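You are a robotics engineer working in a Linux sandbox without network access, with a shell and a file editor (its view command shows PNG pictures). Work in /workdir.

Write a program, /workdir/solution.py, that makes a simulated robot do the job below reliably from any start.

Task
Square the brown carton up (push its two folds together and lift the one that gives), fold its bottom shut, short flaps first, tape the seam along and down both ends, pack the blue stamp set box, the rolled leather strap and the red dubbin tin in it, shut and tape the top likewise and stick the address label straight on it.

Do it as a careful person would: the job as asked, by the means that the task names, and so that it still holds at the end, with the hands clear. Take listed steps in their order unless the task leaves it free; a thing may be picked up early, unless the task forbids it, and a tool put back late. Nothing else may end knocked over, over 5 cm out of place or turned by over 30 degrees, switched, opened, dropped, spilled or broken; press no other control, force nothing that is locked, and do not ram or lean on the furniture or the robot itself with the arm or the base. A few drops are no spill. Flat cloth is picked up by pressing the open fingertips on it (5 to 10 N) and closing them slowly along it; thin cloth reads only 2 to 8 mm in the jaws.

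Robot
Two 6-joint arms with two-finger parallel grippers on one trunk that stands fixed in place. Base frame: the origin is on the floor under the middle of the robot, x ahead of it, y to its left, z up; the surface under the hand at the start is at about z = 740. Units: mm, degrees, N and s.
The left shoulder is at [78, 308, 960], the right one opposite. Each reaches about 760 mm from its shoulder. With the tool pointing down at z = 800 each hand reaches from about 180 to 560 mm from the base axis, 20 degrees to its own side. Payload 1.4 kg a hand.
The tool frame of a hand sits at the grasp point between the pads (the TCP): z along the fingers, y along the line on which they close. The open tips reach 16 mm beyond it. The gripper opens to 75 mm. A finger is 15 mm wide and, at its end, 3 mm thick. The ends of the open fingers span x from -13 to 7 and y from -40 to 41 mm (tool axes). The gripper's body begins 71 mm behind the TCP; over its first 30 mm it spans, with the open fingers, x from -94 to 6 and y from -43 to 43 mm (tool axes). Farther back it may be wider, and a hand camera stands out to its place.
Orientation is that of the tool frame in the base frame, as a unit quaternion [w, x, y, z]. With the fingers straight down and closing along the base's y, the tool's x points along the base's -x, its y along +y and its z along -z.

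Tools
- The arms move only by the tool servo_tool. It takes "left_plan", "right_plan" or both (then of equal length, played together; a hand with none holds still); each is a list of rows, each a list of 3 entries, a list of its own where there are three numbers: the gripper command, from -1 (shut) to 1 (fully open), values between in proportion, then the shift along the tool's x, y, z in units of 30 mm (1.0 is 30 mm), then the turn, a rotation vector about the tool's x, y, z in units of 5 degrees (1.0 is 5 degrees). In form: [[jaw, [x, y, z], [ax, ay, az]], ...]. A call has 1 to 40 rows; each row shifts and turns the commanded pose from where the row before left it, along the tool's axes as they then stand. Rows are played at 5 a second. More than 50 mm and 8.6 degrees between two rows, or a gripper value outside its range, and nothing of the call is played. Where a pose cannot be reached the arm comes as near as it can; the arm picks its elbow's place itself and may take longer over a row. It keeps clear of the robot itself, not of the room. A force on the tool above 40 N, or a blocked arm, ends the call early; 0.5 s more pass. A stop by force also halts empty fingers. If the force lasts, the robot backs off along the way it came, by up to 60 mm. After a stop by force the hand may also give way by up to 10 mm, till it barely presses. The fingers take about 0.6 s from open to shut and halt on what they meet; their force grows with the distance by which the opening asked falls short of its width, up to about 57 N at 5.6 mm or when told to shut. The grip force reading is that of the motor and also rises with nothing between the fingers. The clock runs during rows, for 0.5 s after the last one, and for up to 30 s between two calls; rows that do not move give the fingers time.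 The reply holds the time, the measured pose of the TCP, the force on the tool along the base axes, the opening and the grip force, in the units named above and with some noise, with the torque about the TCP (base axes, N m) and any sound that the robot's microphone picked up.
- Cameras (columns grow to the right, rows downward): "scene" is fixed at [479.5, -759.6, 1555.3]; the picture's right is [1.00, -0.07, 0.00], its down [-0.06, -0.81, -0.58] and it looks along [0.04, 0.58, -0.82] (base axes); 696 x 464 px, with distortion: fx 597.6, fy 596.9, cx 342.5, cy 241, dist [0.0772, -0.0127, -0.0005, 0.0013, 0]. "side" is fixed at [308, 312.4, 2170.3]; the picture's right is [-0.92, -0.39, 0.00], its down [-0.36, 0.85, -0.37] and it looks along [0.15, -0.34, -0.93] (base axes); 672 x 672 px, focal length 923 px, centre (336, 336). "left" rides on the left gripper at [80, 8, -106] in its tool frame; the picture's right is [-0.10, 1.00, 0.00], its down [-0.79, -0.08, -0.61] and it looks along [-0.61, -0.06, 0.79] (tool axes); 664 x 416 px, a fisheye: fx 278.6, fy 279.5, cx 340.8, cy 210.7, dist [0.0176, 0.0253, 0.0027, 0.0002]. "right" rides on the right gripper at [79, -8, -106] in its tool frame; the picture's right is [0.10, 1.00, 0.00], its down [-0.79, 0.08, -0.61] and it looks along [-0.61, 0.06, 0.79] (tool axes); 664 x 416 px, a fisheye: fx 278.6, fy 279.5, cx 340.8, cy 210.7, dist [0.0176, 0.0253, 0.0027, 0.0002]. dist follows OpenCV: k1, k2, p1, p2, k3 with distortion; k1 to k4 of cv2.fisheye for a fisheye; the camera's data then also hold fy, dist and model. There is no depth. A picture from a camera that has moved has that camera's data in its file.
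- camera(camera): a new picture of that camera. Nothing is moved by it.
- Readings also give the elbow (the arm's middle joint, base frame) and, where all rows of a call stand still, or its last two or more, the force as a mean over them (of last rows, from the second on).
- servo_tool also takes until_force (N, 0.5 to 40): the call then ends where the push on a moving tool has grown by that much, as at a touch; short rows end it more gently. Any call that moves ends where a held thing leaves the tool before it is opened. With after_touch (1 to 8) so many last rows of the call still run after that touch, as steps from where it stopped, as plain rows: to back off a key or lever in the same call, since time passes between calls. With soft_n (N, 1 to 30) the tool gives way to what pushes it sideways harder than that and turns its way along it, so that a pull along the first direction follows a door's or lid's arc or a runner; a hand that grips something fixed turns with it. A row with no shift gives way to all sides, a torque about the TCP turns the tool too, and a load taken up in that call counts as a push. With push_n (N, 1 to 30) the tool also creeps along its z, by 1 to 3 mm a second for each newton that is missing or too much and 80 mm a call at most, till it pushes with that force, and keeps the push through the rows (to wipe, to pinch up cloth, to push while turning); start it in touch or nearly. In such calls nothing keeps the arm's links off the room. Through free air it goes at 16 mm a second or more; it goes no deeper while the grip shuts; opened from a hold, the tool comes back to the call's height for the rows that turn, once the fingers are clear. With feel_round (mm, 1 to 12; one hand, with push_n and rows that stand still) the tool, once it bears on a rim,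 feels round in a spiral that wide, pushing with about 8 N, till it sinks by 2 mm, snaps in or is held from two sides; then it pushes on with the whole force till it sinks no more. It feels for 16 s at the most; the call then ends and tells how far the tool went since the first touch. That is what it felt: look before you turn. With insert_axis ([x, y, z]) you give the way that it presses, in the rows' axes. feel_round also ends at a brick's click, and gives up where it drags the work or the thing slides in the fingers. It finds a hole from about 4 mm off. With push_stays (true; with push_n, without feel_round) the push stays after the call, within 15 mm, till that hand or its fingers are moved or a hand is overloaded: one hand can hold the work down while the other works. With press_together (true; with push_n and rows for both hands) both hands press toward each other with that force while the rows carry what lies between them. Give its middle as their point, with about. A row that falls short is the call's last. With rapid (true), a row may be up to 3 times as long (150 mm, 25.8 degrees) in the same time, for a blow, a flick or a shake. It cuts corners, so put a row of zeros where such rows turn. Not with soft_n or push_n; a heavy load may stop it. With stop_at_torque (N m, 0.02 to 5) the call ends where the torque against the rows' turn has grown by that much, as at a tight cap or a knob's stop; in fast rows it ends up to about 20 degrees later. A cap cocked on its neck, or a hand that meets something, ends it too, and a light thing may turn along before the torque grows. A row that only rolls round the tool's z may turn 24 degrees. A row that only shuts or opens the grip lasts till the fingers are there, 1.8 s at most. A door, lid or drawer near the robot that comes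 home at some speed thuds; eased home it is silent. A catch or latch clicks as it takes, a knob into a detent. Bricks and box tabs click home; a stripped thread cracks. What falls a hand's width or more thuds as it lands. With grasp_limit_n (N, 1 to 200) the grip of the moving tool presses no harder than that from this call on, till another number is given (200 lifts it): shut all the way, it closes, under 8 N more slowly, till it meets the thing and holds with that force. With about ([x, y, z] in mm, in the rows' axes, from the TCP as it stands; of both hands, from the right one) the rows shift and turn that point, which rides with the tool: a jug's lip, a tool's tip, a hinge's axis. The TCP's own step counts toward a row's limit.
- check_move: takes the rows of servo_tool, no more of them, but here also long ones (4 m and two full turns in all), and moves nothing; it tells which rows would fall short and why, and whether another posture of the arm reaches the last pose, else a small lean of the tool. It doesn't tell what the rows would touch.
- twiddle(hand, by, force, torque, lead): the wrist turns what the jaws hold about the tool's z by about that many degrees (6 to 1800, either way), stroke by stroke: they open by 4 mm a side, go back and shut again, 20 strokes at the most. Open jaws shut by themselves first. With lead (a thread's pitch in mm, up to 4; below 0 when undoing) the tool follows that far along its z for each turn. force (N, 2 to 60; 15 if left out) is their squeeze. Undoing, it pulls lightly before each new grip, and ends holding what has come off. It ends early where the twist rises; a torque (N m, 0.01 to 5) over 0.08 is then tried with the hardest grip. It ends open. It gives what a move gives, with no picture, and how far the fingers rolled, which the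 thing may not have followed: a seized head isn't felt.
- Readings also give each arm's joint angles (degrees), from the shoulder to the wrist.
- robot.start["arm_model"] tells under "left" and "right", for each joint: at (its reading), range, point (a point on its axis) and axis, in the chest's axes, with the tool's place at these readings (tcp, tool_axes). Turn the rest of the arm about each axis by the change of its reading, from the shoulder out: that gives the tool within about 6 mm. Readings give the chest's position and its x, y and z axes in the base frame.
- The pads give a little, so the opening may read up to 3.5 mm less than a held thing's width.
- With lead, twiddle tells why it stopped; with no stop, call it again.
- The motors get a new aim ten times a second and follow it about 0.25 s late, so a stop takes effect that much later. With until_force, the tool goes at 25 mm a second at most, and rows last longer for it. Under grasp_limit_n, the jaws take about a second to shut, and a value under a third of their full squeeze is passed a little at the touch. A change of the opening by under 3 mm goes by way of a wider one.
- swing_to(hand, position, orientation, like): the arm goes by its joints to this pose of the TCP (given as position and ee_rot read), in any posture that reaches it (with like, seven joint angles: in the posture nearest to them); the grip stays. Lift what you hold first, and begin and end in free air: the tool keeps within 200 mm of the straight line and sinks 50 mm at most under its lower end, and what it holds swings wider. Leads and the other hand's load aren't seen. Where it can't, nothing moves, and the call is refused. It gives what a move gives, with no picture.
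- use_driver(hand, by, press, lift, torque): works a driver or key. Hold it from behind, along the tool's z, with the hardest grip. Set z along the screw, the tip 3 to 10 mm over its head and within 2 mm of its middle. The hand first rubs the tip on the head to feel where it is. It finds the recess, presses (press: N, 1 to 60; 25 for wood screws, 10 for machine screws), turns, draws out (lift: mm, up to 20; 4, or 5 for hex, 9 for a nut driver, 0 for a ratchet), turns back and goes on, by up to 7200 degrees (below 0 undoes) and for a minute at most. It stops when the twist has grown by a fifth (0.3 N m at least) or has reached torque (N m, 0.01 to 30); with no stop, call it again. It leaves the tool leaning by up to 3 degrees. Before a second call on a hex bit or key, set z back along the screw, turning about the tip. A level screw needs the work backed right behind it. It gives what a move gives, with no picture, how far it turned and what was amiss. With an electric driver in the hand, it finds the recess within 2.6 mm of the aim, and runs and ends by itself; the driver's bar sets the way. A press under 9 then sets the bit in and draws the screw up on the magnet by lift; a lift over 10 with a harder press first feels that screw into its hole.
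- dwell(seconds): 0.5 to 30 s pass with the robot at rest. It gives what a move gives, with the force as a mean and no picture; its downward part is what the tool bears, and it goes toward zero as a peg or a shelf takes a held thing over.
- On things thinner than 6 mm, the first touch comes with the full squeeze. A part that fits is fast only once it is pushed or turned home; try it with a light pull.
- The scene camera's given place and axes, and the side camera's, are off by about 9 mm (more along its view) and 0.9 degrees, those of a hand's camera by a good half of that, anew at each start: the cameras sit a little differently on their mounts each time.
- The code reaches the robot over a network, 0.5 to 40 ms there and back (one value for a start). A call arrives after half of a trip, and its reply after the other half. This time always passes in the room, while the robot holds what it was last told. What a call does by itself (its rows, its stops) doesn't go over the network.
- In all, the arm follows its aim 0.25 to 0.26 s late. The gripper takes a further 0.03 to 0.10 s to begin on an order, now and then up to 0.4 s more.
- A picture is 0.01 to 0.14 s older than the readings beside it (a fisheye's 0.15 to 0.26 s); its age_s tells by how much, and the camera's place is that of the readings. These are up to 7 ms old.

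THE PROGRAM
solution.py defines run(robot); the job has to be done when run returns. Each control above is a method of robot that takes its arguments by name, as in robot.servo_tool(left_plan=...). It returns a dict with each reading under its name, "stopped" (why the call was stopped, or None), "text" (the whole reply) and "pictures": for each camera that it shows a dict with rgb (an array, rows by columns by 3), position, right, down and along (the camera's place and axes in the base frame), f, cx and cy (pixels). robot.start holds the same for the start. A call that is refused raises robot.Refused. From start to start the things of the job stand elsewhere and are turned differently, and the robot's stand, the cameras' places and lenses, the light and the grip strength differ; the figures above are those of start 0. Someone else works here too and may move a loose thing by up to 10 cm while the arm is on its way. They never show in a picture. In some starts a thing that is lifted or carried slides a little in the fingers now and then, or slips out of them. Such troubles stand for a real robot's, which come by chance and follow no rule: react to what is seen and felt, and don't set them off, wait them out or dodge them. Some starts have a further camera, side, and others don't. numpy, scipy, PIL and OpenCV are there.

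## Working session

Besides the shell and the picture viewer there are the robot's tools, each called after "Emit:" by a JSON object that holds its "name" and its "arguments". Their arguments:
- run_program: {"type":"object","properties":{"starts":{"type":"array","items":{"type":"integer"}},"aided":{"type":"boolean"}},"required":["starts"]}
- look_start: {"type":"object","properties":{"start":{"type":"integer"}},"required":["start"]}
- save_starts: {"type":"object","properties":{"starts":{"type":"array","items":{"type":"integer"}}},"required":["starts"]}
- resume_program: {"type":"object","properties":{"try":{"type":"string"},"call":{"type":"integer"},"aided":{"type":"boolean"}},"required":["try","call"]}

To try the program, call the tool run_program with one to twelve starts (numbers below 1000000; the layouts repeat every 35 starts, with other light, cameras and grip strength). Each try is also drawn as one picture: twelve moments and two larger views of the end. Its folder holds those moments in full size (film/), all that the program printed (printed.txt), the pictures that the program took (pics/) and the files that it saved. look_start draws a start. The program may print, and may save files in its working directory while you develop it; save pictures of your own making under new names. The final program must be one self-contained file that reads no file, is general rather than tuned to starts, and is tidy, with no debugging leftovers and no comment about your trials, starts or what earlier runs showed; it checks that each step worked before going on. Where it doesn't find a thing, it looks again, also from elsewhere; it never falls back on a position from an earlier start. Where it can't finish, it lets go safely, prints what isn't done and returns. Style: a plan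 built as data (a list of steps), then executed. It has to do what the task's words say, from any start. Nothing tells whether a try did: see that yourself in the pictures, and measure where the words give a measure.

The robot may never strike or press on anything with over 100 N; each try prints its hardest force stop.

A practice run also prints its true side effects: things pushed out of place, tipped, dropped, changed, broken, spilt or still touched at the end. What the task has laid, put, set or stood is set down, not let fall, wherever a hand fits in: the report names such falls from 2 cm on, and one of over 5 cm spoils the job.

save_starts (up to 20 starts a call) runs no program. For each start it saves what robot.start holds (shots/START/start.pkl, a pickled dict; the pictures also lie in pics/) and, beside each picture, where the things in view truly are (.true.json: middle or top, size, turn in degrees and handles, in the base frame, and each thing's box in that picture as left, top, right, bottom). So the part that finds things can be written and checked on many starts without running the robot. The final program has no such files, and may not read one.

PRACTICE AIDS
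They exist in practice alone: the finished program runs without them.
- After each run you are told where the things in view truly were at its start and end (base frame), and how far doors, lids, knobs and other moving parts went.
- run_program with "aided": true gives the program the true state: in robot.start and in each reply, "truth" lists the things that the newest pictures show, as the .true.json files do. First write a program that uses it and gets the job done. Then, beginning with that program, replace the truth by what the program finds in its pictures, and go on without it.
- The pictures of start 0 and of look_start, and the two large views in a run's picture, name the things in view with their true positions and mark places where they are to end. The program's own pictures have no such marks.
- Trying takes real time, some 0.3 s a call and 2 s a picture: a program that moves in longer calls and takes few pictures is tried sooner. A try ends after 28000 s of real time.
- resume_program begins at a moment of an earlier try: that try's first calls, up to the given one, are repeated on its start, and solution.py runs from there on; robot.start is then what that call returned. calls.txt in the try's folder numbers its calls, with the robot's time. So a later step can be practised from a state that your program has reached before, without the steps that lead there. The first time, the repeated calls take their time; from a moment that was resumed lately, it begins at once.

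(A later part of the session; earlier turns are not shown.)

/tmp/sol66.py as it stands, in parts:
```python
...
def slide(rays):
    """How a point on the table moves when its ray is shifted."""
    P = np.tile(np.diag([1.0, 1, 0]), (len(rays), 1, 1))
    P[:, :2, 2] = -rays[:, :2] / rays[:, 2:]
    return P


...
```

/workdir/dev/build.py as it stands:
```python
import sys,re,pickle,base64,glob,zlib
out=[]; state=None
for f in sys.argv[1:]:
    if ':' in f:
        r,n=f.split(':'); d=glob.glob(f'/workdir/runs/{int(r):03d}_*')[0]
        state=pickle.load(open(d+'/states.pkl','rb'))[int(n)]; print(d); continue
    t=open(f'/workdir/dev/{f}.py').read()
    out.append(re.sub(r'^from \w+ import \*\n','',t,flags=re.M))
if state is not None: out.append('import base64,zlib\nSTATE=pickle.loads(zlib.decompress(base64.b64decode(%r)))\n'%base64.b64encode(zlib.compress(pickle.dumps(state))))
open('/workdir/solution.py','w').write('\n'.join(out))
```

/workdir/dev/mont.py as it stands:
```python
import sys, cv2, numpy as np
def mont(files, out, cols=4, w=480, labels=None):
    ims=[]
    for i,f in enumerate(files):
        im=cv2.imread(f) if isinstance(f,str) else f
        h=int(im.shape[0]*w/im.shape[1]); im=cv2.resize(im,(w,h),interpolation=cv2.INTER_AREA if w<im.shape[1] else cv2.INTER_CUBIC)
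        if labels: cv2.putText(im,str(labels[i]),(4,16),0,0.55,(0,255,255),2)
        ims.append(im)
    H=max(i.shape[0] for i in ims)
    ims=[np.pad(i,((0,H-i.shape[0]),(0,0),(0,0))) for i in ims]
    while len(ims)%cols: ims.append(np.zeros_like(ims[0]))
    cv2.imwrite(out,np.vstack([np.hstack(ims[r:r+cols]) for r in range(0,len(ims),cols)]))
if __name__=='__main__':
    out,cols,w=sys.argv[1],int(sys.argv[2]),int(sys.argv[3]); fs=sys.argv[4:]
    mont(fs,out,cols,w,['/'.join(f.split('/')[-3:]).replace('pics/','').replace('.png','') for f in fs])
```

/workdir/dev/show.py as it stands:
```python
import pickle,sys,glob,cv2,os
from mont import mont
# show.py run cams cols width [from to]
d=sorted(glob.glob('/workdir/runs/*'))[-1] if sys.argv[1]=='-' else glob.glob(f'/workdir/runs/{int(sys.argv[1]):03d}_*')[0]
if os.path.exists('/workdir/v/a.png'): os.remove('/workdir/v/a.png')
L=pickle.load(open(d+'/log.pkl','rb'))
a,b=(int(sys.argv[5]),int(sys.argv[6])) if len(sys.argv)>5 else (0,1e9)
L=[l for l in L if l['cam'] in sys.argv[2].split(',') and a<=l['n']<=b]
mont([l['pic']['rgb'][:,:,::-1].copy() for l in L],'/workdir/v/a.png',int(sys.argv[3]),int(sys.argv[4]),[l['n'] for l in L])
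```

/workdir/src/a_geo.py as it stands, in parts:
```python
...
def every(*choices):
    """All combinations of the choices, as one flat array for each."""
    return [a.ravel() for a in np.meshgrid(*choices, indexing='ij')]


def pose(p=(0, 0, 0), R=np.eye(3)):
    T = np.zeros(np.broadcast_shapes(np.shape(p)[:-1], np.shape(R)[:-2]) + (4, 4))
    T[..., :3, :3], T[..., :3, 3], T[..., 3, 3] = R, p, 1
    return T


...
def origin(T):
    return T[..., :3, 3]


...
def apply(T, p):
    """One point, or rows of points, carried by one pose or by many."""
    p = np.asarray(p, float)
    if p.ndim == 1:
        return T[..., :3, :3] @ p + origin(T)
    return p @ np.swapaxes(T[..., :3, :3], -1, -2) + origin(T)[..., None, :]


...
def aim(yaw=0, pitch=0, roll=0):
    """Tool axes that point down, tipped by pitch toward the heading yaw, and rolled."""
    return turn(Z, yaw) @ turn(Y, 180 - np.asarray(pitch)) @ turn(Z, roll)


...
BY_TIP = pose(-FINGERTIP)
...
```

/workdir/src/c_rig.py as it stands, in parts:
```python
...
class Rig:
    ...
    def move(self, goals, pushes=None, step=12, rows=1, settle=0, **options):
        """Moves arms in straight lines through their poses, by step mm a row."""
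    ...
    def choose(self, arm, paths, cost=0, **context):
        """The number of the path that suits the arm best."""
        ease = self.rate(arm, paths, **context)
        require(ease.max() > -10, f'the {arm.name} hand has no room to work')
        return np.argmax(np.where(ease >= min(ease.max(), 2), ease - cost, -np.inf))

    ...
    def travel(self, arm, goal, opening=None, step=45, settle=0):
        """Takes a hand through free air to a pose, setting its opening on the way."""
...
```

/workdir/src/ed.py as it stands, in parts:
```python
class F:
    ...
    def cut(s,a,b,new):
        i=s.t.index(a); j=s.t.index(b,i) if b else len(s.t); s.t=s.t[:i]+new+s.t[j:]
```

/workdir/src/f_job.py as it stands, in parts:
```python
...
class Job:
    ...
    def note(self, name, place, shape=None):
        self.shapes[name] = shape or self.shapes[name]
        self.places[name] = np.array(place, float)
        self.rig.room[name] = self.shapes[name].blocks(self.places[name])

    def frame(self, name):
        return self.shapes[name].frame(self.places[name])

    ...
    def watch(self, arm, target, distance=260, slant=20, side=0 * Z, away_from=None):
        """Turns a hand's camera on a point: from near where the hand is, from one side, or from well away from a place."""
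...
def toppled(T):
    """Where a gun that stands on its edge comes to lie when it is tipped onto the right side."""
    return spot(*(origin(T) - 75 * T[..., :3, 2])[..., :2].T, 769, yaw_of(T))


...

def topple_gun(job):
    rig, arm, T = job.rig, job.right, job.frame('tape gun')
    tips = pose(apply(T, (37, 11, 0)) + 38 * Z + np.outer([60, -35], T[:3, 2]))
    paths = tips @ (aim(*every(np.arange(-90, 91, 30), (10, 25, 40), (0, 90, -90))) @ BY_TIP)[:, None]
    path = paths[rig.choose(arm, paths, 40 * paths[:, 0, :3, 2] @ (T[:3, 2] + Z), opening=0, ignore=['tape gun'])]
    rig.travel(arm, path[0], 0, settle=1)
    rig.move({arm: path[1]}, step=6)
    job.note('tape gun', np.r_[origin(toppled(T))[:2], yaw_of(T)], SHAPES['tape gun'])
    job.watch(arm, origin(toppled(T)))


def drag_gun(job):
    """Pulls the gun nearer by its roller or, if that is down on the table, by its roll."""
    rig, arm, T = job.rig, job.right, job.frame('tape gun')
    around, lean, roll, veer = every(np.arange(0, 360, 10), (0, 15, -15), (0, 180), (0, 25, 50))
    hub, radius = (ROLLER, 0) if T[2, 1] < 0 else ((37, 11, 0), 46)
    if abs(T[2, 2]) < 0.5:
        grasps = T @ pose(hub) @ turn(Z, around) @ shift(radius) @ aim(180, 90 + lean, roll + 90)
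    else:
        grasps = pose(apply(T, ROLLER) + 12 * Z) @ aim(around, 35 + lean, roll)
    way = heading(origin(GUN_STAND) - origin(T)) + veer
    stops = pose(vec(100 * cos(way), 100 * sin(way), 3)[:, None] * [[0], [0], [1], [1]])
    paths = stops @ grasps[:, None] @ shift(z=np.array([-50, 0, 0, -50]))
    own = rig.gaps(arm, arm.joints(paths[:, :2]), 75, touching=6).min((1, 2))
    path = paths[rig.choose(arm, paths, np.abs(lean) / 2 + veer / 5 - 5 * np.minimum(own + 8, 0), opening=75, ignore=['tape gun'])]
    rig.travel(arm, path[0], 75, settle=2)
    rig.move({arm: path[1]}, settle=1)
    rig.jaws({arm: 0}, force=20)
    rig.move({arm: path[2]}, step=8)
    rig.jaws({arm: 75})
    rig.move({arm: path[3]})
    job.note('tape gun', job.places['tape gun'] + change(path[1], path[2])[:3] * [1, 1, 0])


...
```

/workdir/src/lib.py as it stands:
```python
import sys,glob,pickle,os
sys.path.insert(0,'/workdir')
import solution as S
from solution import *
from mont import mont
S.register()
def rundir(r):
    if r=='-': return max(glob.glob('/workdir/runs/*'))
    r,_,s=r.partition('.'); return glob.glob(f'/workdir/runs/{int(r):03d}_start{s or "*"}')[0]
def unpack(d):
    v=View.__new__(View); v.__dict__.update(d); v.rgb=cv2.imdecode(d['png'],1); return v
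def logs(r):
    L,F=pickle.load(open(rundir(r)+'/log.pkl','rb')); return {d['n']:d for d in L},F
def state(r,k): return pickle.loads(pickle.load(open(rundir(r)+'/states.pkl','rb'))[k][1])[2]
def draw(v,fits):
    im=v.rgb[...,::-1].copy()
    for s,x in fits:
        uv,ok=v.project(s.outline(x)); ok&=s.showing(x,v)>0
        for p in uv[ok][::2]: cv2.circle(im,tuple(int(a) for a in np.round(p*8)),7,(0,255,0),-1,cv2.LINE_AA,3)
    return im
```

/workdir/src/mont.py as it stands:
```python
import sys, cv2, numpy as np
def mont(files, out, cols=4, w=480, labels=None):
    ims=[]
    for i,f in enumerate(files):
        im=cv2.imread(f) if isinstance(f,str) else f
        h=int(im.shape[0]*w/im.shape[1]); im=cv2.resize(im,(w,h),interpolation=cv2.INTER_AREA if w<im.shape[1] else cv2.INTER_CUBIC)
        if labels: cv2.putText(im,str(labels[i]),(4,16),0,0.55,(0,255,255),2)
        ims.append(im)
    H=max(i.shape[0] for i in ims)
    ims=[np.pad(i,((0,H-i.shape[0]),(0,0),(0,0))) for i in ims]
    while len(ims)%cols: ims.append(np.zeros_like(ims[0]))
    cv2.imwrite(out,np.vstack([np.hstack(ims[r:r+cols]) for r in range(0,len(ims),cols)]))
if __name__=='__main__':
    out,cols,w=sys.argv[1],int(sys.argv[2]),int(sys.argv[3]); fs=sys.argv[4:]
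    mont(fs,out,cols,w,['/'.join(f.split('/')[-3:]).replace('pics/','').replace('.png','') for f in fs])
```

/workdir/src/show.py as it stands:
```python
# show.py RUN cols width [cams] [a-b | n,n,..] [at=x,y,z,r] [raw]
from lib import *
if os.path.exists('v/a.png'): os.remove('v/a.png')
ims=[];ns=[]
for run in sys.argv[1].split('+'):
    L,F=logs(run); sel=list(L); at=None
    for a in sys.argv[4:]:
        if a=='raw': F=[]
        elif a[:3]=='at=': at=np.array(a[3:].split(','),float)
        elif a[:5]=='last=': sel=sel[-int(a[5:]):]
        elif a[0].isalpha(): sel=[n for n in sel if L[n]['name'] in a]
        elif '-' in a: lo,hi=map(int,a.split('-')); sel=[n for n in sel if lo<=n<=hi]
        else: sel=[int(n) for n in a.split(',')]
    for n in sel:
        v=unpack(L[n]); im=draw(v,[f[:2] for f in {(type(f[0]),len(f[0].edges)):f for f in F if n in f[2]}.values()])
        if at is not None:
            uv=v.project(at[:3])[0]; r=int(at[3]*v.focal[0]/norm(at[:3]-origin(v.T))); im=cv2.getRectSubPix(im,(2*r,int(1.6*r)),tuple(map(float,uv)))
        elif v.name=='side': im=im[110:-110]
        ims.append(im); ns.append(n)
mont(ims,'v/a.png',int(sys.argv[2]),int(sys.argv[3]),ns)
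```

```bash
cd /workdir && cat src/c_rig.py src/h_plan.py
```

```text
from b_cam import *
# ----------------------------------------------------------------------------------------------------- motion

STIFFNESS = np.radians([300, 350, 280, 12, 12, 12])  # N m a degree
FRICTION = np.array([0.05, 0.27, 0.15, 0.68, 0.58, 1.0])  # degrees by which a moving joint trails
NOTHING = np.zeros((0, 4))
NO_FORCE = (np.zeros(3), FINGERTIP)
# An arm's flaws: nudge of its camera's mount (6), nudge of its base (6), joint offsets (6), degrees of give a N m (4).
USUAL_FLAWS = np.r_[np.zeros(18), 0.05, 0.0, 0.36, 0.75]
FLAW_SPREAD = np.r_[[5] * 3, [.5] * 3, [4] * 3, [.6] * 3, [1.0] * 3, [2.5] * 3, .1, .1, .3, .3]


class Arm:
    """One arm: where it is read, where it truly is, and what it was last told."""

    def __init__(self, name, reply):
        self.name = name
        self.chain = Chain(reply['arm_model'][name], pose(reply['chest position'], np.array(reply['chest axes']).T))
        self.flaws = USUAL_FLAWS
        self.opening, self.held, self.weight = 75.0, NOTHING, NO_FORCE
        self.read(reply)
        self.restart()

    def read(self, reply):
        w, x, y, z = reply[self.name + '_ee_rot']
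        self.reading = pose(reply[self.name + '_position'], Rotation.from_quat([x, y, z, w]).as_matrix())
        self.q = self.chain.joints(self.reading)
        self.width = reply[self.name + '_width']

    def restart(self):
        """Goes on from the reading, as the robot does after a stop."""
        self.command, self.push = self.reading, NO_FORCE
        self.trim, self.drag = np.zeros(6), np.zeros(6)
        self.goal = self.here

    def loads(self, push=None):
        force, point = push or self.push
        return [self.weight, (-force, point)]

    def stance(self, flaws):
        return nudge(pose(self.chain.base), flaws[6:12]) @ pose(-self.chain.base)

    def unread(self, q, loads, flaws):
        """The part of the joint angles that the motors do not read."""
        return flaws[12:18] + sum(self.chain.torques(q, loads)) * np.r_[0, flaws[18:], 0]

    def true_tool(self, q, loads, flaws):
        return self.stance(flaws) @ self.chain.tool(q + self.unread(q, loads, flaws))

    def true_camera(self, view, flaws):
        mount = inv(self.chain.tool(view.posture[0])) @ view.given
        return self.true_tool(*view.posture, flaws) @ mount @ nudge(np.eye(4), flaws[:6])

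    @property
    def here(self):
        return self.true_tool(self.q, self.loads(), self.flaws)

    @property
    def astray(self):
        """How far the point that pushes is from where it was sent."""
        return apply(self.here, self.push[1]) - apply(self.goal, self.push[1])

    @property
    def above(self):
        return self.astray[2]

    def joints(self, T, push=None):
        """The joint readings at which the tool is truly at T."""
        true = self.chain.joints(inv(self.stance(self.flaws)) @ T)
        return true - self.unread(true - self.flaws[12:18], self.loads(push), self.flaws)

    def balls(self, q=None, opening=None):
        q = self.q if q is None else q
        true = q + self.unread(q, self.loads(), self.flaws)
        balls = self.chain.balls(true, self.width if opening is None else opening, self.held)
        balls[..., :3] = apply(self.stance(self.flaws), balls[..., :3])
        return balls

    def orders(self, path, push, opening):
        """The openings and poses to command so that the tool follows true poses, ahead of the joints' friction and give."""
        q = self.joints(np.array([self.goal, *path]), push)
        share = np.minimum(np.arange(len(q)) / min(len(path), 5), 1)[:, None]
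        old, new = (self.chain.torques(q, self.loads(p))[1] for p in (self.push, push))
        give = (old * (1 - share) + new * share) / STIFFNESS
        openings, orders = np.linspace(self.opening, opening, len(q)), []
        for k in range(1, len(q)):
            self.drag = np.clip(self.drag + (q[k] - q[k - 1]) / 0.5, -1, 1)
            self.trim = self.trim * np.exp(-norm(q[k] - q[k - 1]) / 30)
            angles = np.clip(q[k] - give[k] + self.drag * FRICTION + self.trim, *(self.chain.limits + [[.7], [-.7]]))
            orders.append((openings[k], self.chain.tool(angles)))
        self.goal, self.push, self.opening = path[-1], push, opening
        return orders

    def rows(self, orders):
        """The rows that give these orders, each with the order that it leads up to."""
        rows = []
        for opening, target in orders:
            way = change(self.command, target)
            parts = int(max(norm(way[:3]) / 49, norm(way[3:]) / 8.5)) + 1
            for T in nudge(self.command, np.outer(np.arange(1, parts + 1) / parts, way)):
                step, self.command = change(np.eye(4), inv(self.command) @ T), T
                rows.append(([opening / 37.5 - 1, list(step[:3] / 30), list(step[3:] / 5)], (opening, T)))
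        return rows


class Rig:
    """Both arms and the cameras. Poses are true ones, and travel keeps clear of the blocks in room."""

    def __init__(self, robot):
        self.robot = robot
        self.left, self.right = self.arms = [Arm(name, robot.start) for name in ('left', 'right')]
        self.fixed = {name: np.zeros(6) for name in ('scene', 'side') if name in robot.start['pictures']}
        self.room = dict(FURNITURE)
        self.heard = ''
        self.random = np.random.default_rng(0)

    def other(self, arm):
        return self.right if arm is self.left else self.left

    def take(self, reply):
        for arm in self.arms:
            arm.read(reply)
        self.heard += f" {reply.get('heard') or ''}"
        return reply

    def wait(self, seconds):
        self.take(self.robot.dwell(seconds=seconds))

    def play(self, paths, pushes=None, openings=None, **options):
        """Leads arms along their paths together, a pose a row. A push is a force, or a force and a point of the tool."""
        pushes = {arm: (pushes or {}).get(arm, arm.push) for arm in paths}
        pushes = {arm: p if isinstance(p, tuple) else (p, FINGERTIP) for arm, p in pushes.items()}
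        for arm, path in paths.items():
            require(arm.chain.slack(arm.joints(np.array(path))).min() > -1.5, f'the {arm.name} hand cannot reach')
        self.send({arm: arm.orders(path, pushes[arm], (openings or {}).get(arm, arm.opening)) for arm, path in paths.items()}, options)

    def send(self, orders, options):
        """Gives the arms their orders. If they stop only because a flap has slid off the fingers, they go on."""
        plans = {arm: arm.rows(each) for arm, each in orders.items()}
        count = max(map(len, plans.values()))
        for arm, rows in plans.items():
            rows += arm.rows(orders[arm][-1:]) * (count - len(rows))
        for first in range(0, count, 40):
            part = {arm.name + '_plan': [row for row, _ in rows[first:first + 40]] for arm, rows in plans.items()}
            reply = self.take(self.robot.servo_tool(**part, **options))
            trouble = reply['stopped'] or next((key for key in reply if 'out of reach' in key), None)
            slid = re.search(r'row (\d+) \((\w+) hand\): the held thing left', trouble or '')
            if slid and not getattr(self, slid[2]).held.size:
                rest = {arm: [order for _, order in plans[arm][first + int(slid[1]) - 1:]] if arm in plans else [(arm.opening, arm.command)]
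                        for arm in self.arms}
                for arm in self.arms:
                    arm.command = arm.reading
                return self.send(rest, options)
            if trouble:
                for arm in self.arms if reply['stopped'] else orders:
                    arm.restart()
                raise Failed(f'the move was stopped: {trouble}')

    def move(self, goals, pushes=None, step=12, rows=1, settle=0, **options):
        """Moves arms in straight lines through their poses, by step mm a row."""
        goals = {**{arm: arm.goal for arm in pushes or {}}, **goals}
        goals = {arm: np.reshape(T, (-1, 4, 4)) for arm, T in goals.items()}
        paths = {arm: [arm.goal] for arm in goals}
        legs = max(map(len, goals.values()))
        for leg in range(legs):
            ways = {arm: change(paths[arm][-1], T[min(leg, len(T) - 1)]) for arm, T in goals.items()}
            count = max(max(norm(w[:3]) / step, norm(w[3:]) / min(step / 2, 6.5)) for w in ways.values())
            count = int(np.ceil(max(count, rows, 3 / legs if pushes else 1)))
            for arm, way in ways.items():
                paths[arm] += list(nudge(paths[arm][-1], np.outer(np.arange(1, count + 1) / count, way)))
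        self.play({arm: path[1:] for arm, path in paths.items()}, pushes, **options)
        self.settle(goals, settle)

    def settle(self, arms, tries=2):
        """Trims the commands until the hands, in free air, are where they were sent."""
        for _ in range(tries):
            off = [arm for arm in arms if norm(change(arm.here, arm.goal) * [1, 1, 1, 1.5, 1.5, 1.5]) > 1.8]
            for arm in off:
                error = arm.joints(arm.goal) - arm.q
                arm.trim = arm.trim + error
            if off:
                self.play({arm: [arm.goal] for arm in off})

    def feel_down(self, arm, T, step):
        """Lowers a hand toward a pose in short steps, until something bears it."""
        way, free = change(arm.goal, T), arm.above
        count = int(np.ceil(-way[2] / step))
        for stop in nudge(arm.goal, np.outer(np.arange(1, count + 1) / count, way)):
            self.move({arm: stop})
            if arm.above - free > 4.5:
                self.move({arm: shift(z=arm.above - free - 1) @ stop})
                return

    def jaws(self, openings, force=200):
        for arm, opening in openings.items():
            arm.opening = opening
        self.move({arm: arm.goal for arm in openings}, rows=4 if force == 200 else 7, grasp_limit_n=force)

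    def gaps(self, arm, q, opening=None, touching=0, graze=0, ignore=(), also=(), other=None):
        """The arm's gaps to each thing in the room and to the other arm; its first balls may be touching things."""
        balls = arm.balls(q, opening)
        groups = [group for name, group in self.room.items() if name not in ignore] + [also]
        gaps = [off_blocks(balls[..., touching:, :], group).min(-1) + graze for group in groups]
        other = self.other(arm).balls() if other is None else other
        return vec(*gaps, off_balls(balls, other).min(-1) - 28 if other.size else np.inf)

    def rate(self, arm, paths, **context):
        """How comfortably the arm does each of some paths: under zero, it cannot."""
        q = arm.joints(paths)
        slack = arm.chain.slack(q).min(-1)
        ease = np.minimum(1.5 * (slack - 2), 25)
        fit = slack > 0
        if fit.any():
            ease[fit] = np.minimum(ease[fit], self.gaps(arm, q[fit], **context).min((-2, -1)))
        return np.where(fit, ease, ease - 100)

    def choose(self, arm, paths, cost=0, **context):
        """The number of the path that suits the arm best."""
        ease = self.rate(arm, paths, **context)
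        require(ease.max() > -10, f'the {arm.name} hand has no room to work')
        return np.argmax(np.where(ease >= min(ease.max(), 2), ease - cost, -np.inf))

    def route(self, arm, goal, opening):
        """A way by the joints to the goal that keeps clear of everything, found on a random roadmap."""
        ends = arm.joints(np.array([arm.goal, goal]))
        require(arm.chain.slack(ends[1]) > 0, f'the {arm.name} hand cannot reach')
        weights = np.array([7, 7, 6, 4, 3, 1.5])

        def gaps(q):
            return np.concatenate([self.gaps(arm, q, width) for width in sorted({arm.opening, opening})], -1)

        def free(q):
            wanted = (end_gaps + 0.1 * norm((q[:, None] - ends) * weights)[..., None]).min(1)
            return (gaps(q) > np.minimum(wanted, 20)).all(-1)

        def line(a, b, step):
            return np.linspace(a, b, int(norm((b - a) * weights) / step) + 2)

        def batches():
            """No stops at first, then stops over and behind both ends, then stops farther and farther off the line."""
            yield NOTHING
            up, back = every((10, 60, 120, 200), (0, 60, 120))
            yield np.concatenate([arm.joints(shift(z=up) @ T @ shift(z=-back)) for T in (arm.goal, goal)])
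            for spread in (12, 20, 30, 45):
                on_line = ends[0] + self.random.random((5 * spread, 1)) * (ends[1] - ends[0])
                yield on_line + self.random.normal(0, spread, on_line.shape) * [.6, .8, 1, 1.4, 1, 1]
        nodes, shut, end_gaps = ends, [], np.minimum(gaps(ends), 22) - 3
        for new in batches():
            if new.size:
                nodes = np.r_[nodes, new[(arm.chain.slack(new) > 3) & free(new)]]
            lengths = (norm((nodes[:, None] - nodes) * weights) + 30) ** (1.15 if new.size else 1)
            for _ in range(150):
                for i, j in shut:
                    lengths[i, j] = lengths[j, i] = np.inf
                before = shortest_path(lengths, indices=0, return_predecessors=True)[1]
                if before[1] < 0:
                    break
                stops = [1]
                while stops[0]:
                    stops.insert(0, before[stops[0]])
                legs = list(zip(stops, stops[1:]))
                bad = [(i, j) for i, j in legs if not free(line(nodes[i], nodes[j], 12)).all()]
                if not bad:
                    return np.concatenate([line(nodes[i], nodes[j], 4)[1:] for i, j in legs])
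                shut += bad
        raise Failed(f'the {arm.name} hand finds no free way')

    def travel(self, arm, goal, opening=None, step=45, settle=0):
        """Takes a hand through free air to a pose, setting its opening on the way."""
        opening = arm.opening if opening is None else opening
        way = arm.true_tool(self.route(arm, goal, opening), arm.loads(), arm.flaws)
        path = [arm.goal]
        for T in way[:-1]:
            d = change(path[-1], T)
            if max(norm(d[:3]) / (step - 5), norm(d[3:]) / 6) > 1:
                path.append(T)
        arm.opening = opening
        self.play({arm: path[1:] + [goal]}, {arm: NO_FORCE})
        self.settle([arm], settle)

    def withdraw(self, arm):
        """Takes the load off a hand and draws it back or up, whichever way is freest."""
        arm.goal, arm.trim = arm.here, np.zeros(6)
        ways = unit(np.array([Z, Z - arm.goal[:3, 2], -arm.goal[:3, 2]]))
        paths = pose(ways[:, None] * np.arange(0, 81, 10)[:, None]) @ arm.goal
        q = arm.joints(paths)
        reached = np.minimum.accumulate(arm.chain.slack(q) > min(arm.chain.slack(arm.q) - 0.5, 4), 1)
        best = np.argmax(np.where(reached, np.minimum(self.gaps(arm, q).min(-1), 30), 0).sum(1))
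        self.move({arm: paths[best, max(reached[best].sum() - 1, 0)]}, {arm: NO_FORCE})

    def look(self, *arms, fixed=True):
        """Pictures from the cameras of these arms and from the fixed ones."""
        if arms:
            self.wait(0.5)
        views = []
        for source in [*arms, *(self.fixed if fixed else ())]:
            name = getattr(source, 'name', source)
            view = View(name, self.robot.camera(camera=name)['pictures'][name])
            if source in arms:
                view.posture = source.q, source.loads()
                view.T = source.true_camera(view, source.flaws)
            else:
                view.T = nudge(view.given, self.fixed[name])
            view.arms = np.concatenate([arm.balls() for arm in self.arms])
            views.append(view)
        return views
from g_job import *
# --------------------------------------------------------------------------------------------------- the plan


def clear_hands(job):
    for arm in job.rig.arms:
        job.rest(arm)


PLAN = [
    ('find the things', survey),
    ('square the carton up', square_up),
    ('lay the tape gun ready', bring_gun, GUN_STAND),
    ('stand the carton bottom up', put_carton, BOTTOM_UP, WORK),
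    ('fold the bottom shut', fold_shut, WORK),
    ('tape the bottom', tape_seam),
    ('lay the carton on its side', put_carton, ON_ITS_SIDE, TURNING, 50),
    ('stand the carton upright', put_carton, UPRIGHT, PACKING),
    ('pack the stamp set box', pack, 'stamp set box'),
    ('pack the leather strap', pack, 'leather strap'),
    ('pack the dubbin tin', pack, 'dubbin tin'),
    ('fold the top shut', fold_shut, PACKING),
    ('tape the top', tape_seam),
    ('push the carton within easy reach', make_room),
    ('peel the label off', peel_label),
    ('lay the label on the top', lay_label),
    ('press the label down', press_label),
    ('see that the label sits straight', check_label),
]
TIDYING = [
    ('put the tape gun back', return_gun),
    ('take the hands clear', clear_hands),
]


def recover(job, arm):
    """Frees a hand after a mishap: it lays down what it still holds, and what it has lost is noted as lost."""
    job.rig.wait(1)
    name = job.holding.get(arm)
    if name and arm.width < 10:
        job.let_go(arm)
        del job.rig.room[name]
    job.rig.withdraw(arm)
    if job.holding.get(arm) == 'tape gun':
        lay_gun(job, job.frame(name))
    elif arm in job.holding:
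        set_down(job, arm, down_to(footing(job, job.places[name]) @ job.grasp[arm]))
    job.rest(arm)


def succeeds(job, what, action, *arguments):
    try:
        action(job, *arguments)
    except (Failed, job.rig.robot.Refused) as trouble:
        print(f'Could not {what}: {trouble}.')
        return False
    return True


def carry_out(job, what, step, *arguments):
    """Tries a step a few times."""
    for _ in range(5):
        if succeeds(job, what, step, *arguments):
            return True
        for arm in job.rig.arms[::-1]:
            any(succeeds(job, f'free the {arm.name} hand', recover, arm) for _ in range(3))
    return False


def run(robot):
    job, undone = Job(robot), []
    for step in PLAN:
        if undone or not carry_out(job, *step):
            undone.append(step[0])
    for step in TIDYING:
        if not carry_out(job, *step):
            undone.append(step[0])
    print(f"Not done: {'; '.join(undone)}." if undone else 'The carton is packed, taped and labelled.')
```

```bash
cd /workdir && cat src/x_look.py src/x_gun2.py; cat src/z_dev.py; python3 src/build.py from=72.8:5 exp=look
```

```text
def exp(job):
    rig=job.rig
    for a in rig.arms: a.read(rig.robot.start); a.restart()
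    rig.look(job.right); print(job.right.here, rig.robot.truth.get('red tape gun'))

def exp(job):
    rig=job.rig; lay=lay_gun
    rig.robot.n=322
    for a in rig.arms: a.read(rig.robot.start); a.restart()
    def lay2(j,T):
        lay(j,T); t=peek(j).get('red tape gun',{}); print('laid',rig.robot.n,I(origin(T)),round(yaw_of(T)),I(T[2,:3]*100),'grasp',I(origin(j.grasp[j.right])),I(j.grasp[j.right][:3,2]*100),t.get('centre'),t.get('yaw'),t.get('tilt'))
    globals()['lay_gun']=lay2
    job.note('carton',(487,-206,29,0,52,88,52,88)); job.places['tape gun']=np.array([380.,-560,40])
    del rig.room['tape gun']
    bring_gun(job,GUN_STAND)
from h_plan import *
import pickle, sys, types, base64, zlib, contextlib, traceback, time
np.set_printoptions(precision=1, suppress=True, linewidth=200)
def I(v): return ','.join(str(int(round(float(x)))) for x in v)
class Tap:
    def __init__(s, robot, n):
        s.r, s.start, s.Refused, s.n, s.truth, s.t = robot, robot.start, robot.Refused, n, {}, 0
    def __getattr__(s, name):
        def call(**k):
            r = getattr(s.r, name)(**k); s.n += 1; s.t = r.get('time', s.t)
            if name == 'camera': s.truth.update({t['name']: t for t in r.get('truth', [])})
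            else: s.last = r
            if set(str(r.get('heard') or '').replace(',', ' ').split()) - {'rip'}: print('   ', s.n, 'heard', r['heard'])
            if r.get('stopped'): print('   ', s.n, 'STOP', r['stopped'])
            for key in r:
                if 'out of reach' in key:
                    print('   ', s.n, key[:10], r[key])
            return r
        return call
LOG, FITS, STATES, VERBOSE, JOB = [], [], {}, 1, []
def tell(tap):
    out = []
    for k, t in sorted(tap.truth.items()):
        if 'now' in t:
            if abs(t['now']) > 2 and abs(t['now']-90) > 1.5 and k[13:] not in ('back wall', 'right wall'): out.append(''.join(w[:2 if w == 'back' else 1] for w in k.split()[2:]) + '=%d' % t['now'])
        elif k == 'brown carton': out.append(f"{I(t['centre'])} y{t['yaw']:.0f} t{t['tilt']}")
    return ' '.join(out)
def pack_view(v):
    d = {k: getattr(v, k) for k in ('name', 'given', 'T', 'focal', 'centre', 'fisheye', 'dist', 'posture', 'arms', 'n')}
    d['png'] = cv2.imencode('.png', v.rgb)[1]; return d
def instrument():
    look, search, play, evidence = Rig.look, Job.search, Rig.play, Shape.evidence
    def look2(s, *a, **k):
        s.robot.truth = {}; V = look(s, *a, **k)
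        for i, v in enumerate(V): v.n = s.robot.n - len(V) + 1 + i; LOG.append({**pack_view(v), 'truth': dict(s.robot.truth)})
        return V
    def evidence2(s, x, views):
        e = evidence(s, x, views); FITS.append((s, x, [v.n for v in views], e))
        return e
    def search2(s, name, *a, **k):
        n0 = len(FITS); ok = search(s, name, *a, **k)
        if len(FITS) == n0: print('  see', name, 'hidden'); return ok
        f = max(FITS[n0:], key=lambda f: min(1.5 * f[3][0], f[3][1]) if f[0].marks else f[3][0])
        if VERBOSE or not ok or f[3][0] < .45: print('  see', s.rig.robot.n, name, I(f[1]), 'ev', *[I(np.array(f[3][:1 + bool(f[0].marks)]) * 100) for f in FITS[n0:]], '' if ok else 'NO', *(['|', tell(s.rig.robot)] if name == 'carton' else [])); return ok
    def play2(s, paths, *a, **k):
        try: play(s, paths, *a, **k)
        finally:
            if TRACE[0] <= s.step <= TRACE[1] and hasattr(s.robot, 'r') and 'last' in s.robot.__dict__:
                who = [f for f in traceback.extract_stack()[:-1] if f.name not in ('move', 'jaws', '<lambda>')][-1]
                if who.name not in ('settle', 'travel', 'survey') or who.name == 'settle' and len(s.right.held) == len(GUN_BALLS):
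                    n = s.robot.n
                    if FILM:
                        fixed, s.fixed = s.fixed, {c: x for c, x in s.fixed.items() if c in FILM}; s.look(*[a for a in s.arms if a.name in FILM]); s.fixed = fixed
                    print('   ', n, who.name[:9], *[f"{a.name[0]} e{I(change(a.goal, a.here)) if len(a.held) != len(GUN_BALLS) or 'carton' not in JOB[0].places else 'R' + I(a.astray @ JOB[0].frame('carton')[:3, :3])} F{I(s.robot.last[a.name + '_ft_force'])} w{a.width:.0f}/{s.robot.last[a.name + '_gripper_force']:.0f}" for a in paths], *(['|', tell(s.robot)] if FILM else []))
    seat = seat_of_gun
    def seat2(v, T):
        g = seat(v, T); print('  held', v.n, change(np.eye(4), inv(TAPING_GRASPS[0]) @ g)); return g
    globals()['seat_of_gun'] = seat2
    Rig.look, Job.search, Rig.play, Shape.evidence = look2, search2, play2, evidence2
def peek(job):
    rig=job.rig; fixed, rig.fixed = rig.fixed, {'scene': rig.fixed['scene']}; rig.look(); rig.fixed = fixed; return rig.robot.truth
class Held(Shape): pass
def register():
    m = sys.modules['sol'] = types.ModuleType('sol'); m.__dict__.update(globals())
    for c in list(globals().values()):
        if isinstance(c, type) and c.__module__ == Failed.__module__ and c is not Failed: c.__module__ = 'sol'
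def run(robot):
    register(); instrument()
    with open('out.txt', 'w', buffering=1) as f, contextlib.redirect_stdout(f):
        if STATE:
            first, n, job = pickle.loads(zlib.decompress(base64.b64decode(STATE))); job.rig.robot = Tap(robot, n); job.shapes.update(SHAPES)
            for k, v in dict(guises={}, holding={}, homes={'tape gun': job.gun_home[0]} if getattr(job, 'gun_home', 0) else {}).items(): job.__dict__.setdefault(k, v)
            job.guises.update({n: [s, *GUISES.get(n, ())] for n, s in SHAPES.items()})
            if 'carton' in job.shapes:
                c = job.shapes['carton']; job.guises['carton'] = [s for s in (OPENED, BOTTOM_UP, ON_ITS_SIDE, UPRIGHT) if (s.lying, s.shut) == (c.lying, c.shut)]; job.shapes['carton'] = job.guises['carton'][0]
        else: first, job = 0, Job(Tap(robot, 0))
        tap = job.rig.robot; JOB.append(job)
        try:
            for k, (name, step, *args) in list(enumerate(PLAN + TIDYING))[first:LAST + 1]:
                job.rig.step = k
                if RETRY: require(carry_out(job, name, step, *args), 'gave up')
                else: step(job, *args)
                job.rig.wait(0.5); job.rig.robot = None; STATES[k + 1] = tap.n, pickle.dumps((k + 1, tap.n, job)); job.rig.robot = tap
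                print(f'DONE {k} {name} call {tap.n} t={tap.t:.0f}')
        except Exception as e:
            print('FAIL', tap.n, repr(e), [f'{f.name}:{f.lineno}' for f in traceback.extract_tb(e.__traceback__)[1:]])
            job.rig.look(*job.rig.arms)
    pickle.dump((LOG, FITS), open('log.pkl', 'wb')); pickle.dump(STATES, open('states.pkl', 'wb'))
resume 072_start8 236
```

Emit:
{"name": "resume_program", "arguments": {"try": "083_start8", "call": 351, "aided": true}}

```text
start 8: the program ran to its end; ended at 497 s after 5 calls; force stops 0; side effects: prize tape gun is still touched; picture: runs/085_start8/film.png
truly, at the start (base frame, mm): brown carton middle [476.0, -83.0, 742.0], turned -89.0 degrees; blue stamp set box middle [472.0, 154.0, 762.0], turned -91.0 degrees; brown carton inside top [431.0, -83.0, 828.0], turned -89.0 degrees; rolled leather strap middle [385.0, 198.0, 760.0], turned -91.0 degrees; red dubbin tin middle [383.0, 112.0, 764.0], turned -91.0 degrees; address label middle [626.0, 178.0, 815.0], turned -92.0 degrees; brown carton front bottom flap middle [382.0, -85.0, 742.0], turned to 0.0 degrees (shut 90.0, open 0.0); prize tray middle [426.0, 154.0, 746.0], turned -91.0 degrees; brown carton left bottom flap middle [385.0, -49.0, 749.0], turned to 0.0 degrees (shut 90.0, open 0.0); brown carton back bottom flap middle [386.0, -254.0, 752.0], turned to 0.0 degrees (shut 90.0, open 0.0); brown carton right bottom flap middle [390.0, -289.0, 745.0], turned to -0.0 degrees (shut 90.0, open 0.0); brown carton left wall middle [475.0, -47.0, 749.0], turned to 2.0 degrees (shut 90.0, open 0.0); brown carton back wall middle [479.0, -252.0, 752.0], turned to 178.0 degrees (shut 90.0, open 0.0); brown carton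 right wall middle [480.0, -288.0, 745.0], turned to 2.0 degrees (shut 90.0, open 0.0); brown carton left top flap middle [565.0, -46.0, 749.0], turned to 0.0 degrees (shut 90.0, open 0.0); brown carton front top flap middle [570.0, -81.0, 742.0], turned to 0.0 degrees (shut 90.0, open 0.0)
truly, at the end (base frame, mm): brown carton middle [411.0, -248.0, 876.0], turned -61.0 degrees; blue stamp set box middle [472.0, 154.0, 762.0], turned -91.0 degrees; brown carton inside top [487.0, -206.0, 921.0], turned -61.0 degrees; rolled leather strap middle [385.0, 198.0, 760.0], turned -91.0 degrees; red dubbin tin middle [383.0, 112.0, 764.0], turned -91.0 degrees; address label middle [626.0, 178.0, 815.0], turned -92.0 degrees; red tape gun middle [466.0, -549.0, 790.0], turned -66.0 degrees; brown carton right wall middle [546.0, -313.0, 876.0], turned to 89.8 degrees (shut 90.0, open 0.0); brown carton right top flap middle [546.0, -313.0, 787.0], turned to -0.1 degrees (shut 90.0, open 0.0); brown carton right bottom flap middle [525.0, -275.0, 925.0], turned to 87.3 degrees (shut 90.0, open 0.0); brown carton front top flap middle [411.0, -248.0, 783.0], turned to 0.2 degrees (shut 90.0, open 0.0); brown carton front bottom flap middle [441.0, -232.0, 954.0], turned to 51.7 degrees (shut 90.0, open 0.0); prize tray middle [426.0, 154.0, 746.0], turned -91.0 degrees; brown carton back bottom flap middle [535.0, -180.0, 955.0], turned to 49.2 degrees (shut 90.0, open 0.0); brown carton back wall middle [563.0, -164.0, 876.0], turned to 90.2 degrees (shut 90.0, open 0.0); brown carton back top flap middle [562.0, -165.0, 783.0], turned to 1.8 degrees (shut 90.0, open 0.0)
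truly, parts that move: brown carton front bottom flap turns from 90 (shut) to 0 (open) degrees: 0 at the start, 0 to 51.7 on the way, 51.7 at the end; brown carton left bottom flap turns from 90 (shut) to 0 (open) degrees: 0 at the start, 0 to 87.5 on the way, 87.5 at the end; brown carton back bottom flap turns from 90 (shut) to 0 (open) degrees: 0 at the start, 0 to 49.2 on the way, 49.2 at the end; brown carton right bottom flap turns from 90 (shut) to 0 (open) degrees: -0 at the start, -0 to 87.3 on the way, 87.3 at the end; brown carton left wall turns from 90 (shut) to 0 (open) degrees: 2 at the start, 2 to 2 on the way, 2 at the end; brown carton back wall turns from 90 (shut) to 0 (open) degrees: 178 at the start, 90.2 to 178 on the way, 90.2 at the end; brown carton right wall turns from 90 (shut) to 0 (open) degrees: 2 at the start, 2 to 89.8 on the way, 89.8 at the end; brown carton left top flap turns from 90 (shut) to 0 (open) degrees: 0 at the start, 0 to 0 on the way, 0 at the end
```

```bash
cd /workdir && cat runs/085_start8/out.txt; tail -20 runs/083_start8/out.txt; python3 src/show.py 85 3 600 raw
```

```text
[[  -0.     1.     0.   500.5]
 [   0.8    0.    -0.6 -564.2]
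 [  -0.6    0.    -0.8  840. ]
 [   0.     0.     0.     1. ]] {'name': 'red tape gun', 'centre': [466.0, -549.0, 790.0], 'size': [307.0, 125.0, 58.0], 'yaw': -66.0, 'tilt': 89, 'foot_top_z': [676.0, 904.0], 'handles': [[428.0, -464.0, 772.0]]}
DONE 5 exp call 241 t=497
    341 lay_gun r eR1,2,7 F-1,-1,1 w22/58
    342 lay_gun r e1,-1,3,0,-1,1 F0,-1,2 w50/0
    343 lay_gun r e2,-5,-3,-1,0,-1 F0,0,-1 w50/0
laid 344 500,-520,797 -40 39,-91,-13 grasp -84,-16,0 21,20,96 [499.0, -522.0, 789.0] -51.0 90
  see 348 tape gun 498,-524,-48 ev 17,42 41,81 25,83 16,57 
    351 topple_gu r e3,0,-3,0,0,0 F5,-1,0 w0/44
    353 heard thud, thud, thud
  see 356 tape gun 442,-582,-41 ev 0,-38 0,-45 4,-50 0,-49 NO
  see 356 tape gun 435,-621,9 ev 7,-25 24,-30 23,-32 0,-10 NO
  see 356 tape gun 307,-655,46 ev 0,30 24,-30 22,-26 0,30 NO
  see 361 tape gun 422,-593,-40 ev 0,-39 0,-42 0,-46 0,-46 NO
  see 361 tape gun 376,-698,4 ev 6,-30 29,-28 13,-25 14,-25 NO
  see 361 tape gun 362,-774,-3 ev 12,-30 32,-27 26,-27 36,-25 NO
  see 366 tape gun 426,-590,-44 ev 0,-39 0,-39 0,-40 0,-43 NO
  see 366 tape gun 327,-703,121 ev 14,-28 33,-29 52,-40 0,-25 NO
  see 366 tape gun 575,-770,19 ev 6,-25 33,-27 41,-34 11,35 NO
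  see 371 tape gun 457,-555,-40 ev 0,-36 0,-35 0,-33 0,-80 NO
  see 371 tape gun 336,-719,-209 ev 26,-30 21,-25 15,-26 20,-25 NO
  see 371 tape gun 423,-731,100 ev 35,-29 14,-16 33,-34 35,-25 NO
FAIL 371 Failed('the tape gun is nowhere to be seen') ['exp:2104', 'bring_gun:1461', 'find:1095']
```

View /workdir/v/a.png

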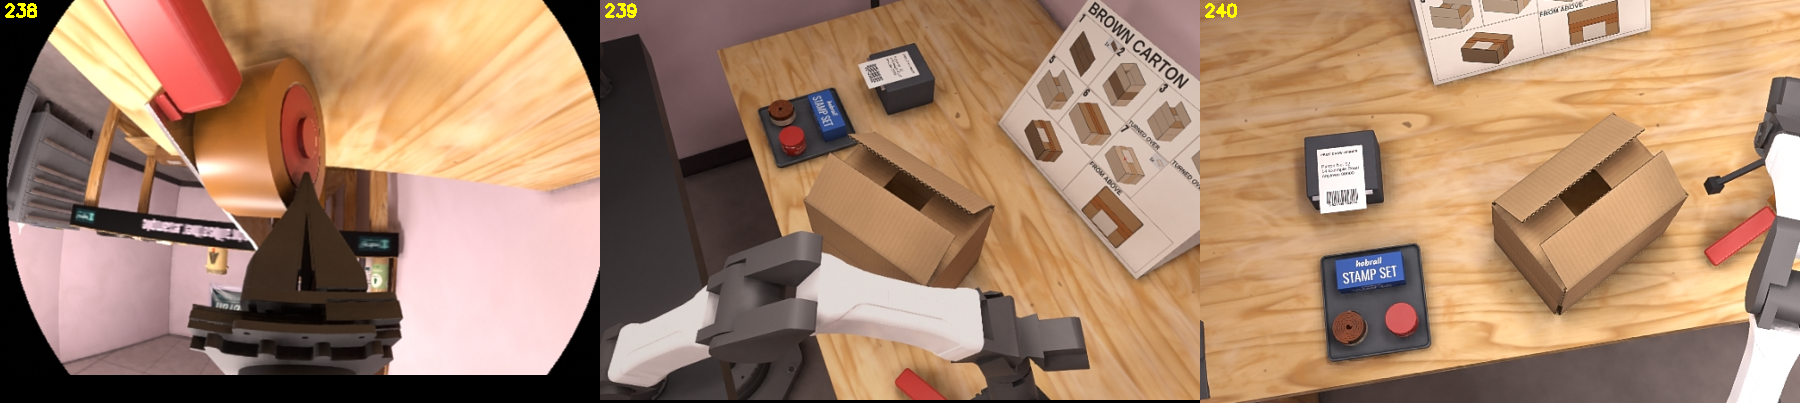

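```bash
cd /workdir/src && cat > /tmp/e.py <<'E'
from ed import *
with F('f_job') as f:
    f.cut("def topple_gun(job):","def drag_gun(job):",'''def topple_gun(job):
    """Tips a standing gun onto its side. The fingertip rises as it pushes, or the gun would only slide."""
    rig, arm, T = job.rig, job.right, job.frame('tape gun')
    tips = pose(apply(T, (37, 11, 0)) + np.outer([22, 22, 58, 115], Z) + np.outer([60, 30, -35, -25], T[:3, 2]))
    paths = tips @ (aim(*every(np.arange(-120, 121, 30), (10, 25, 40, 55), (0, 90, -90))) @ BY_TIP)[:, None]
    path = paths[rig.choose(arm, paths, 80 * paths[:, 0, :3, 2] @ (T[:3, 2] + Z), opening=0, ignore=['tape gun'])]
    rig.travel(arm, path[0], 0, settle=1)
    job.note('tape gun', job.places['tape gun'] - 50 * T[:3, 2] * [1, 1, 0])
    rig.move({arm: path[1:]}, step=6)
    job.watch(arm, origin(toppled(T)), 330)


''')
E
python3 /tmp/e.py 2>&1 || (cp /tmp/e.py ./_e.py && python3 _e.py && rm _e.py); cat ed.py; grep -n -A12 "^def topple_gun" f_job.py; cd .. ; python3 src/build.py from=72.8:5 exp=gun2 trace=1-19
```

```text
Traceback (most recent call last):
  File "/tmp/e.py", line 1, in <module>
    from ed import *
ModuleNotFoundError: No module named 'ed'
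class F:
    def __init__(s,n): s.p=f'/workdir/src/{n}.py'
    def __enter__(s): s.t=open(s.p).read(); return s
    def __exit__(s,e,*a):
        if not e: open(s.p,'w').write(s.t)
    def rep(s,a,b):
        assert a in s.t,a
        s.t=s.t.replace(a,b)
    def cut(s,a,b,new):
        i=s.t.index(a); j=s.t.index(b,i) if b else len(s.t); s.t=s.t[:i]+new+s.t[j:]
425:def topple_gun(job):
426-    """Tips a standing gun onto its side. The fingertip rises as it pushes, or the gun would only slide."""
427-    rig, arm, T = job.rig, job.right, job.frame('tape gun')
428-    tips = pose(apply(T, (37, 11, 0)) + np.outer([22, 22, 58, 115], Z) + np.outer([60, 30, -35, -25], T[:3, 2]))
429-    paths = tips @ (aim(*every(np.arange(-120, 121, 30), (10, 25, 40, 55), (0, 90, -90))) @ BY_TIP)[:, None]
430-    path = paths[rig.choose(arm, paths, 80 * paths[:, 0, :3, 2] @ (T[:3, 2] + Z), opening=0, ignore=['tape gun'])]
431-    rig.travel(arm, path[0], 0, settle=1)
432-    job.note('tape gun', job.places['tape gun'] - 50 * T[:3, 2] * [1, 1, 0])
433-    rig.move({arm: path[1:]}, step=6)
434-    job.watch(arm, origin(toppled(T)), 330)
435-
436-
437-def drag_gun(job):
resume 072_start8 236
```

Emit:
{"name": "resume_program", "arguments": {"try": "080_start8", "call": 322, "aided": true}}

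```text
start 8: the program ran to its end; ended at 526 s after 56 calls; force stops 0; side effects: none; picture: runs/086_start8/film.png
truly, at the start (base frame, mm): brown carton middle [476.0, -83.0, 742.0], turned -89.0 degrees; blue stamp set box middle [472.0, 154.0, 762.0], turned -91.0 degrees; brown carton inside top [431.0, -83.0, 828.0], turned -89.0 degrees; rolled leather strap middle [385.0, 198.0, 760.0], turned -91.0 degrees; red dubbin tin middle [383.0, 112.0, 764.0], turned -91.0 degrees; address label middle [626.0, 178.0, 815.0], turned -92.0 degrees; brown carton front bottom flap middle [382.0, -85.0, 742.0], turned to 0.0 degrees (shut 90.0, open 0.0); prize tray middle [426.0, 154.0, 746.0], turned -91.0 degrees; brown carton left bottom flap middle [385.0, -49.0, 749.0], turned to 0.0 degrees (shut 90.0, open 0.0); brown carton back bottom flap middle [386.0, -254.0, 752.0], turned to 0.0 degrees (shut 90.0, open 0.0); brown carton right bottom flap middle [390.0, -289.0, 745.0], turned to -0.0 degrees (shut 90.0, open 0.0); brown carton left wall middle [475.0, -47.0, 749.0], turned to 2.0 degrees (shut 90.0, open 0.0); brown carton back wall middle [479.0, -252.0, 752.0], turned to 178.0 degrees (shut 90.0, open 0.0); brown carton right wall middle [480.0, -288.0, 745.0], turned to 2.0 degrees (shut 90.0, open 0.0); brown carton left top flap middle [565.0, -46.0, 749.0], turned to 0.0 degrees (shut 90.0, open 0.0); brown carton front top flap middle [570.0, -81.0, 742.0], turned to 0.0 degrees (shut 90.0, open 0.0)
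truly, at the end (base frame, mm): brown carton middle [411.0, -248.0, 876.0], turned -61.0 degrees; blue stamp set box middle [472.0, 154.0, 762.0], turned -91.0 degrees; brown carton inside top [487.0, -206.0, 921.0], turned -61.0 degrees; rolled leather strap middle [385.0, 198.0, 760.0], turned -91.0 degrees; red dubbin tin middle [383.0, 112.0, 764.0], turned -91.0 degrees; address label middle [626.0, 178.0, 815.0], turned -92.0 degrees; red tape gun middle [410.0, -561.0, 769.0], turned 43.0 degrees; brown carton right wall middle [546.0, -313.0, 876.0], turned to 89.8 degrees (shut 90.0, open 0.0); brown carton right top flap middle [546.0, -313.0, 787.0], turned to -0.1 degrees (shut 90.0, open 0.0); prize tray middle [426.0, 154.0, 746.0], turned -91.0 degrees; brown carton front top flap middle [411.0, -248.0, 783.0], turned to 0.2 degrees (shut 90.0, open 0.0); brown carton right bottom flap middle [525.0, -275.0, 925.0], turned to 87.3 degrees (shut 90.0, open 0.0); brown carton front bottom flap middle [441.0, -232.0, 954.0], turned to 51.7 degrees (shut 90.0, open 0.0)
truly, parts that move: brown carton front bottom flap turns from 90 (shut) to 0 (open) degrees: 0 at the start, 0 to 51.7 on the way, 51.7 at the end; brown carton left bottom flap turns from 90 (shut) to 0 (open) degrees: 0 at the start, 0 to 87.5 on the way, 87.5 at the end; brown carton back bottom flap turns from 90 (shut) to 0 (open) degrees: 0 at the start, 0 to 49.2 on the way, 49.2 at the end; brown carton right bottom flap turns from 90 (shut) to 0 (open) degrees: -0 at the start, -0 to 87.3 on the way, 87.3 at the end; brown carton left wall turns from 90 (shut) to 0 (open) degrees: 2 at the start, 2 to 2 on the way, 2 at the end; brown carton back wall turns from 90 (shut) to 0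 (open) degrees: 178 at the start, 90.2 to 178 on the way, 90.2 at the end; brown carton right wall turns from 90 (shut) to 0 (open) degrees: 2 at the start, 2 to 89.8 on the way, 89.8 at the end; brown carton left top flap turns from 90 (shut) to 0 (open) degrees: 0 at the start, 0 to 0 on the way, 0 at the end
```

```bash
cd /workdir; cat runs/086_start8/out.txt | cut -c1-170; cat src/sum.sh src/dryall.sh
```

```text
  see 327 tape gun 362,-556,33 ev 15,11 14,17 10,24 8,70 NO
  see 327 tape gun 351,-543,48 ev 31,29 10,51 8,56 69,97 
  see 332 tape gun 350,-539,47 ev 7,23 19,42 18,58 63,96 
    334 take_gun r e-2,3,-3,1,0,-1 F-1,0,1 w60/0
    337 take_gun r e0,-1,-1,0,0,0 F0,0,0 w22/58
    338 take_gun r eR0,-3,0 F0,0,-6 w22/58
    340 settle r eR1,-1,0 F0,1,-4 w22/58
    341 lay_gun r eR1,2,7 F-1,0,1 w22/58
    342 lay_gun r e1,-1,2,0,-1,1 F-1,1,1 w50/0
    343 lay_gun r e0,-3,-3,-1,0,0 F1,0,-2 w50/0
laid 344 500,-520,797 -40 39,-91,-13 grasp -84,-16,0 21,20,96 [500.0, -520.0, 789.0] -50.0 90
  see 348 tape gun 499,-522,-48 ev 18,44 47,79 22,84 19,57 
    351 topple_gu r e3,-1,1,0,-1,0 F-4,1,0 w0/45
  see 356 tape gun 442,-576,-51 ev 3,12 0,-1 6,-1 0,-16 NO
  see 356 tape gun 400,-586,-76 ev 91,97 
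  see 361 tape gun 401,-585,-75 ev 82,97 
    363 take_gun r e-2,-1,-3,0,1,0 F-1,0,2 w60/0
    366 take_gun r e1,-1,-1,0,0,0 F0,0,0 w22/58
    367 take_gun r eR0,-1,1 F0,0,-6 w22/58
    369 settle r eR-2,0,-2 F3,-2,-4 w22/58
    370 lay_gun r eR0,-2,-1 F0,1,-2 w22/58
    371 lay_gun r e2,-1,-2,-1,0,1 F-3,2,1 w50/0
    372 lay_gun r e0,-1,0,-1,0,1 F1,0,-2 w50/0
laid 373 405,-565,769 42 0,0,100 grasp -64,-17,0 0,0,-100 [410.0, -561.0, 769.0] 43.0 0
  see 377 tape gun 407,-567,42 ev 79,92 
DONE 5 exp call 378 t=526
# short summary of the latest run: troubles, spies, last step
cd /workdir; date +%T; n=$(ls runs | tail -1 | cut -c1-3); for d in runs/${R:-$n}_*; do echo "== $d pushes $(grep -c 'push_fold' $d/out.txt) | $(grep DONE $d/out.txt | tail -1) |" $(grep -E 'spy' $d/out.txt | sed 's/  spy//; s/packed [0-9]* [0-9]*/p/; s/held [0-9]*//' | tr -s ' ' | tr '\n' ';'); grep -nE "Could|FAIL| NO|hidden|heard (thud|cr|cl)| row " $d/out.txt | cut -c1-${W:-150} | head -${T:-8}; done
cd /workdir; (python3 src/dry.py $(seq 0 17) > /tmp/o1 2>&1 & python3 src/dry.py $(seq 18 34) >/tmp/o2 2>&1; wait); cat /tmp/o1 /tmp/o2 | grep -E "FAIL|\(-" | sed "s/'move:[0-9]*', 'play:[0-9]*', //; s/, 'req:[0-9]*'//; s/'//g" | cut -c1-170 | head -${1:-14}; cat /tmp/o1 /tmp/o2 | grep -c " ok "
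```

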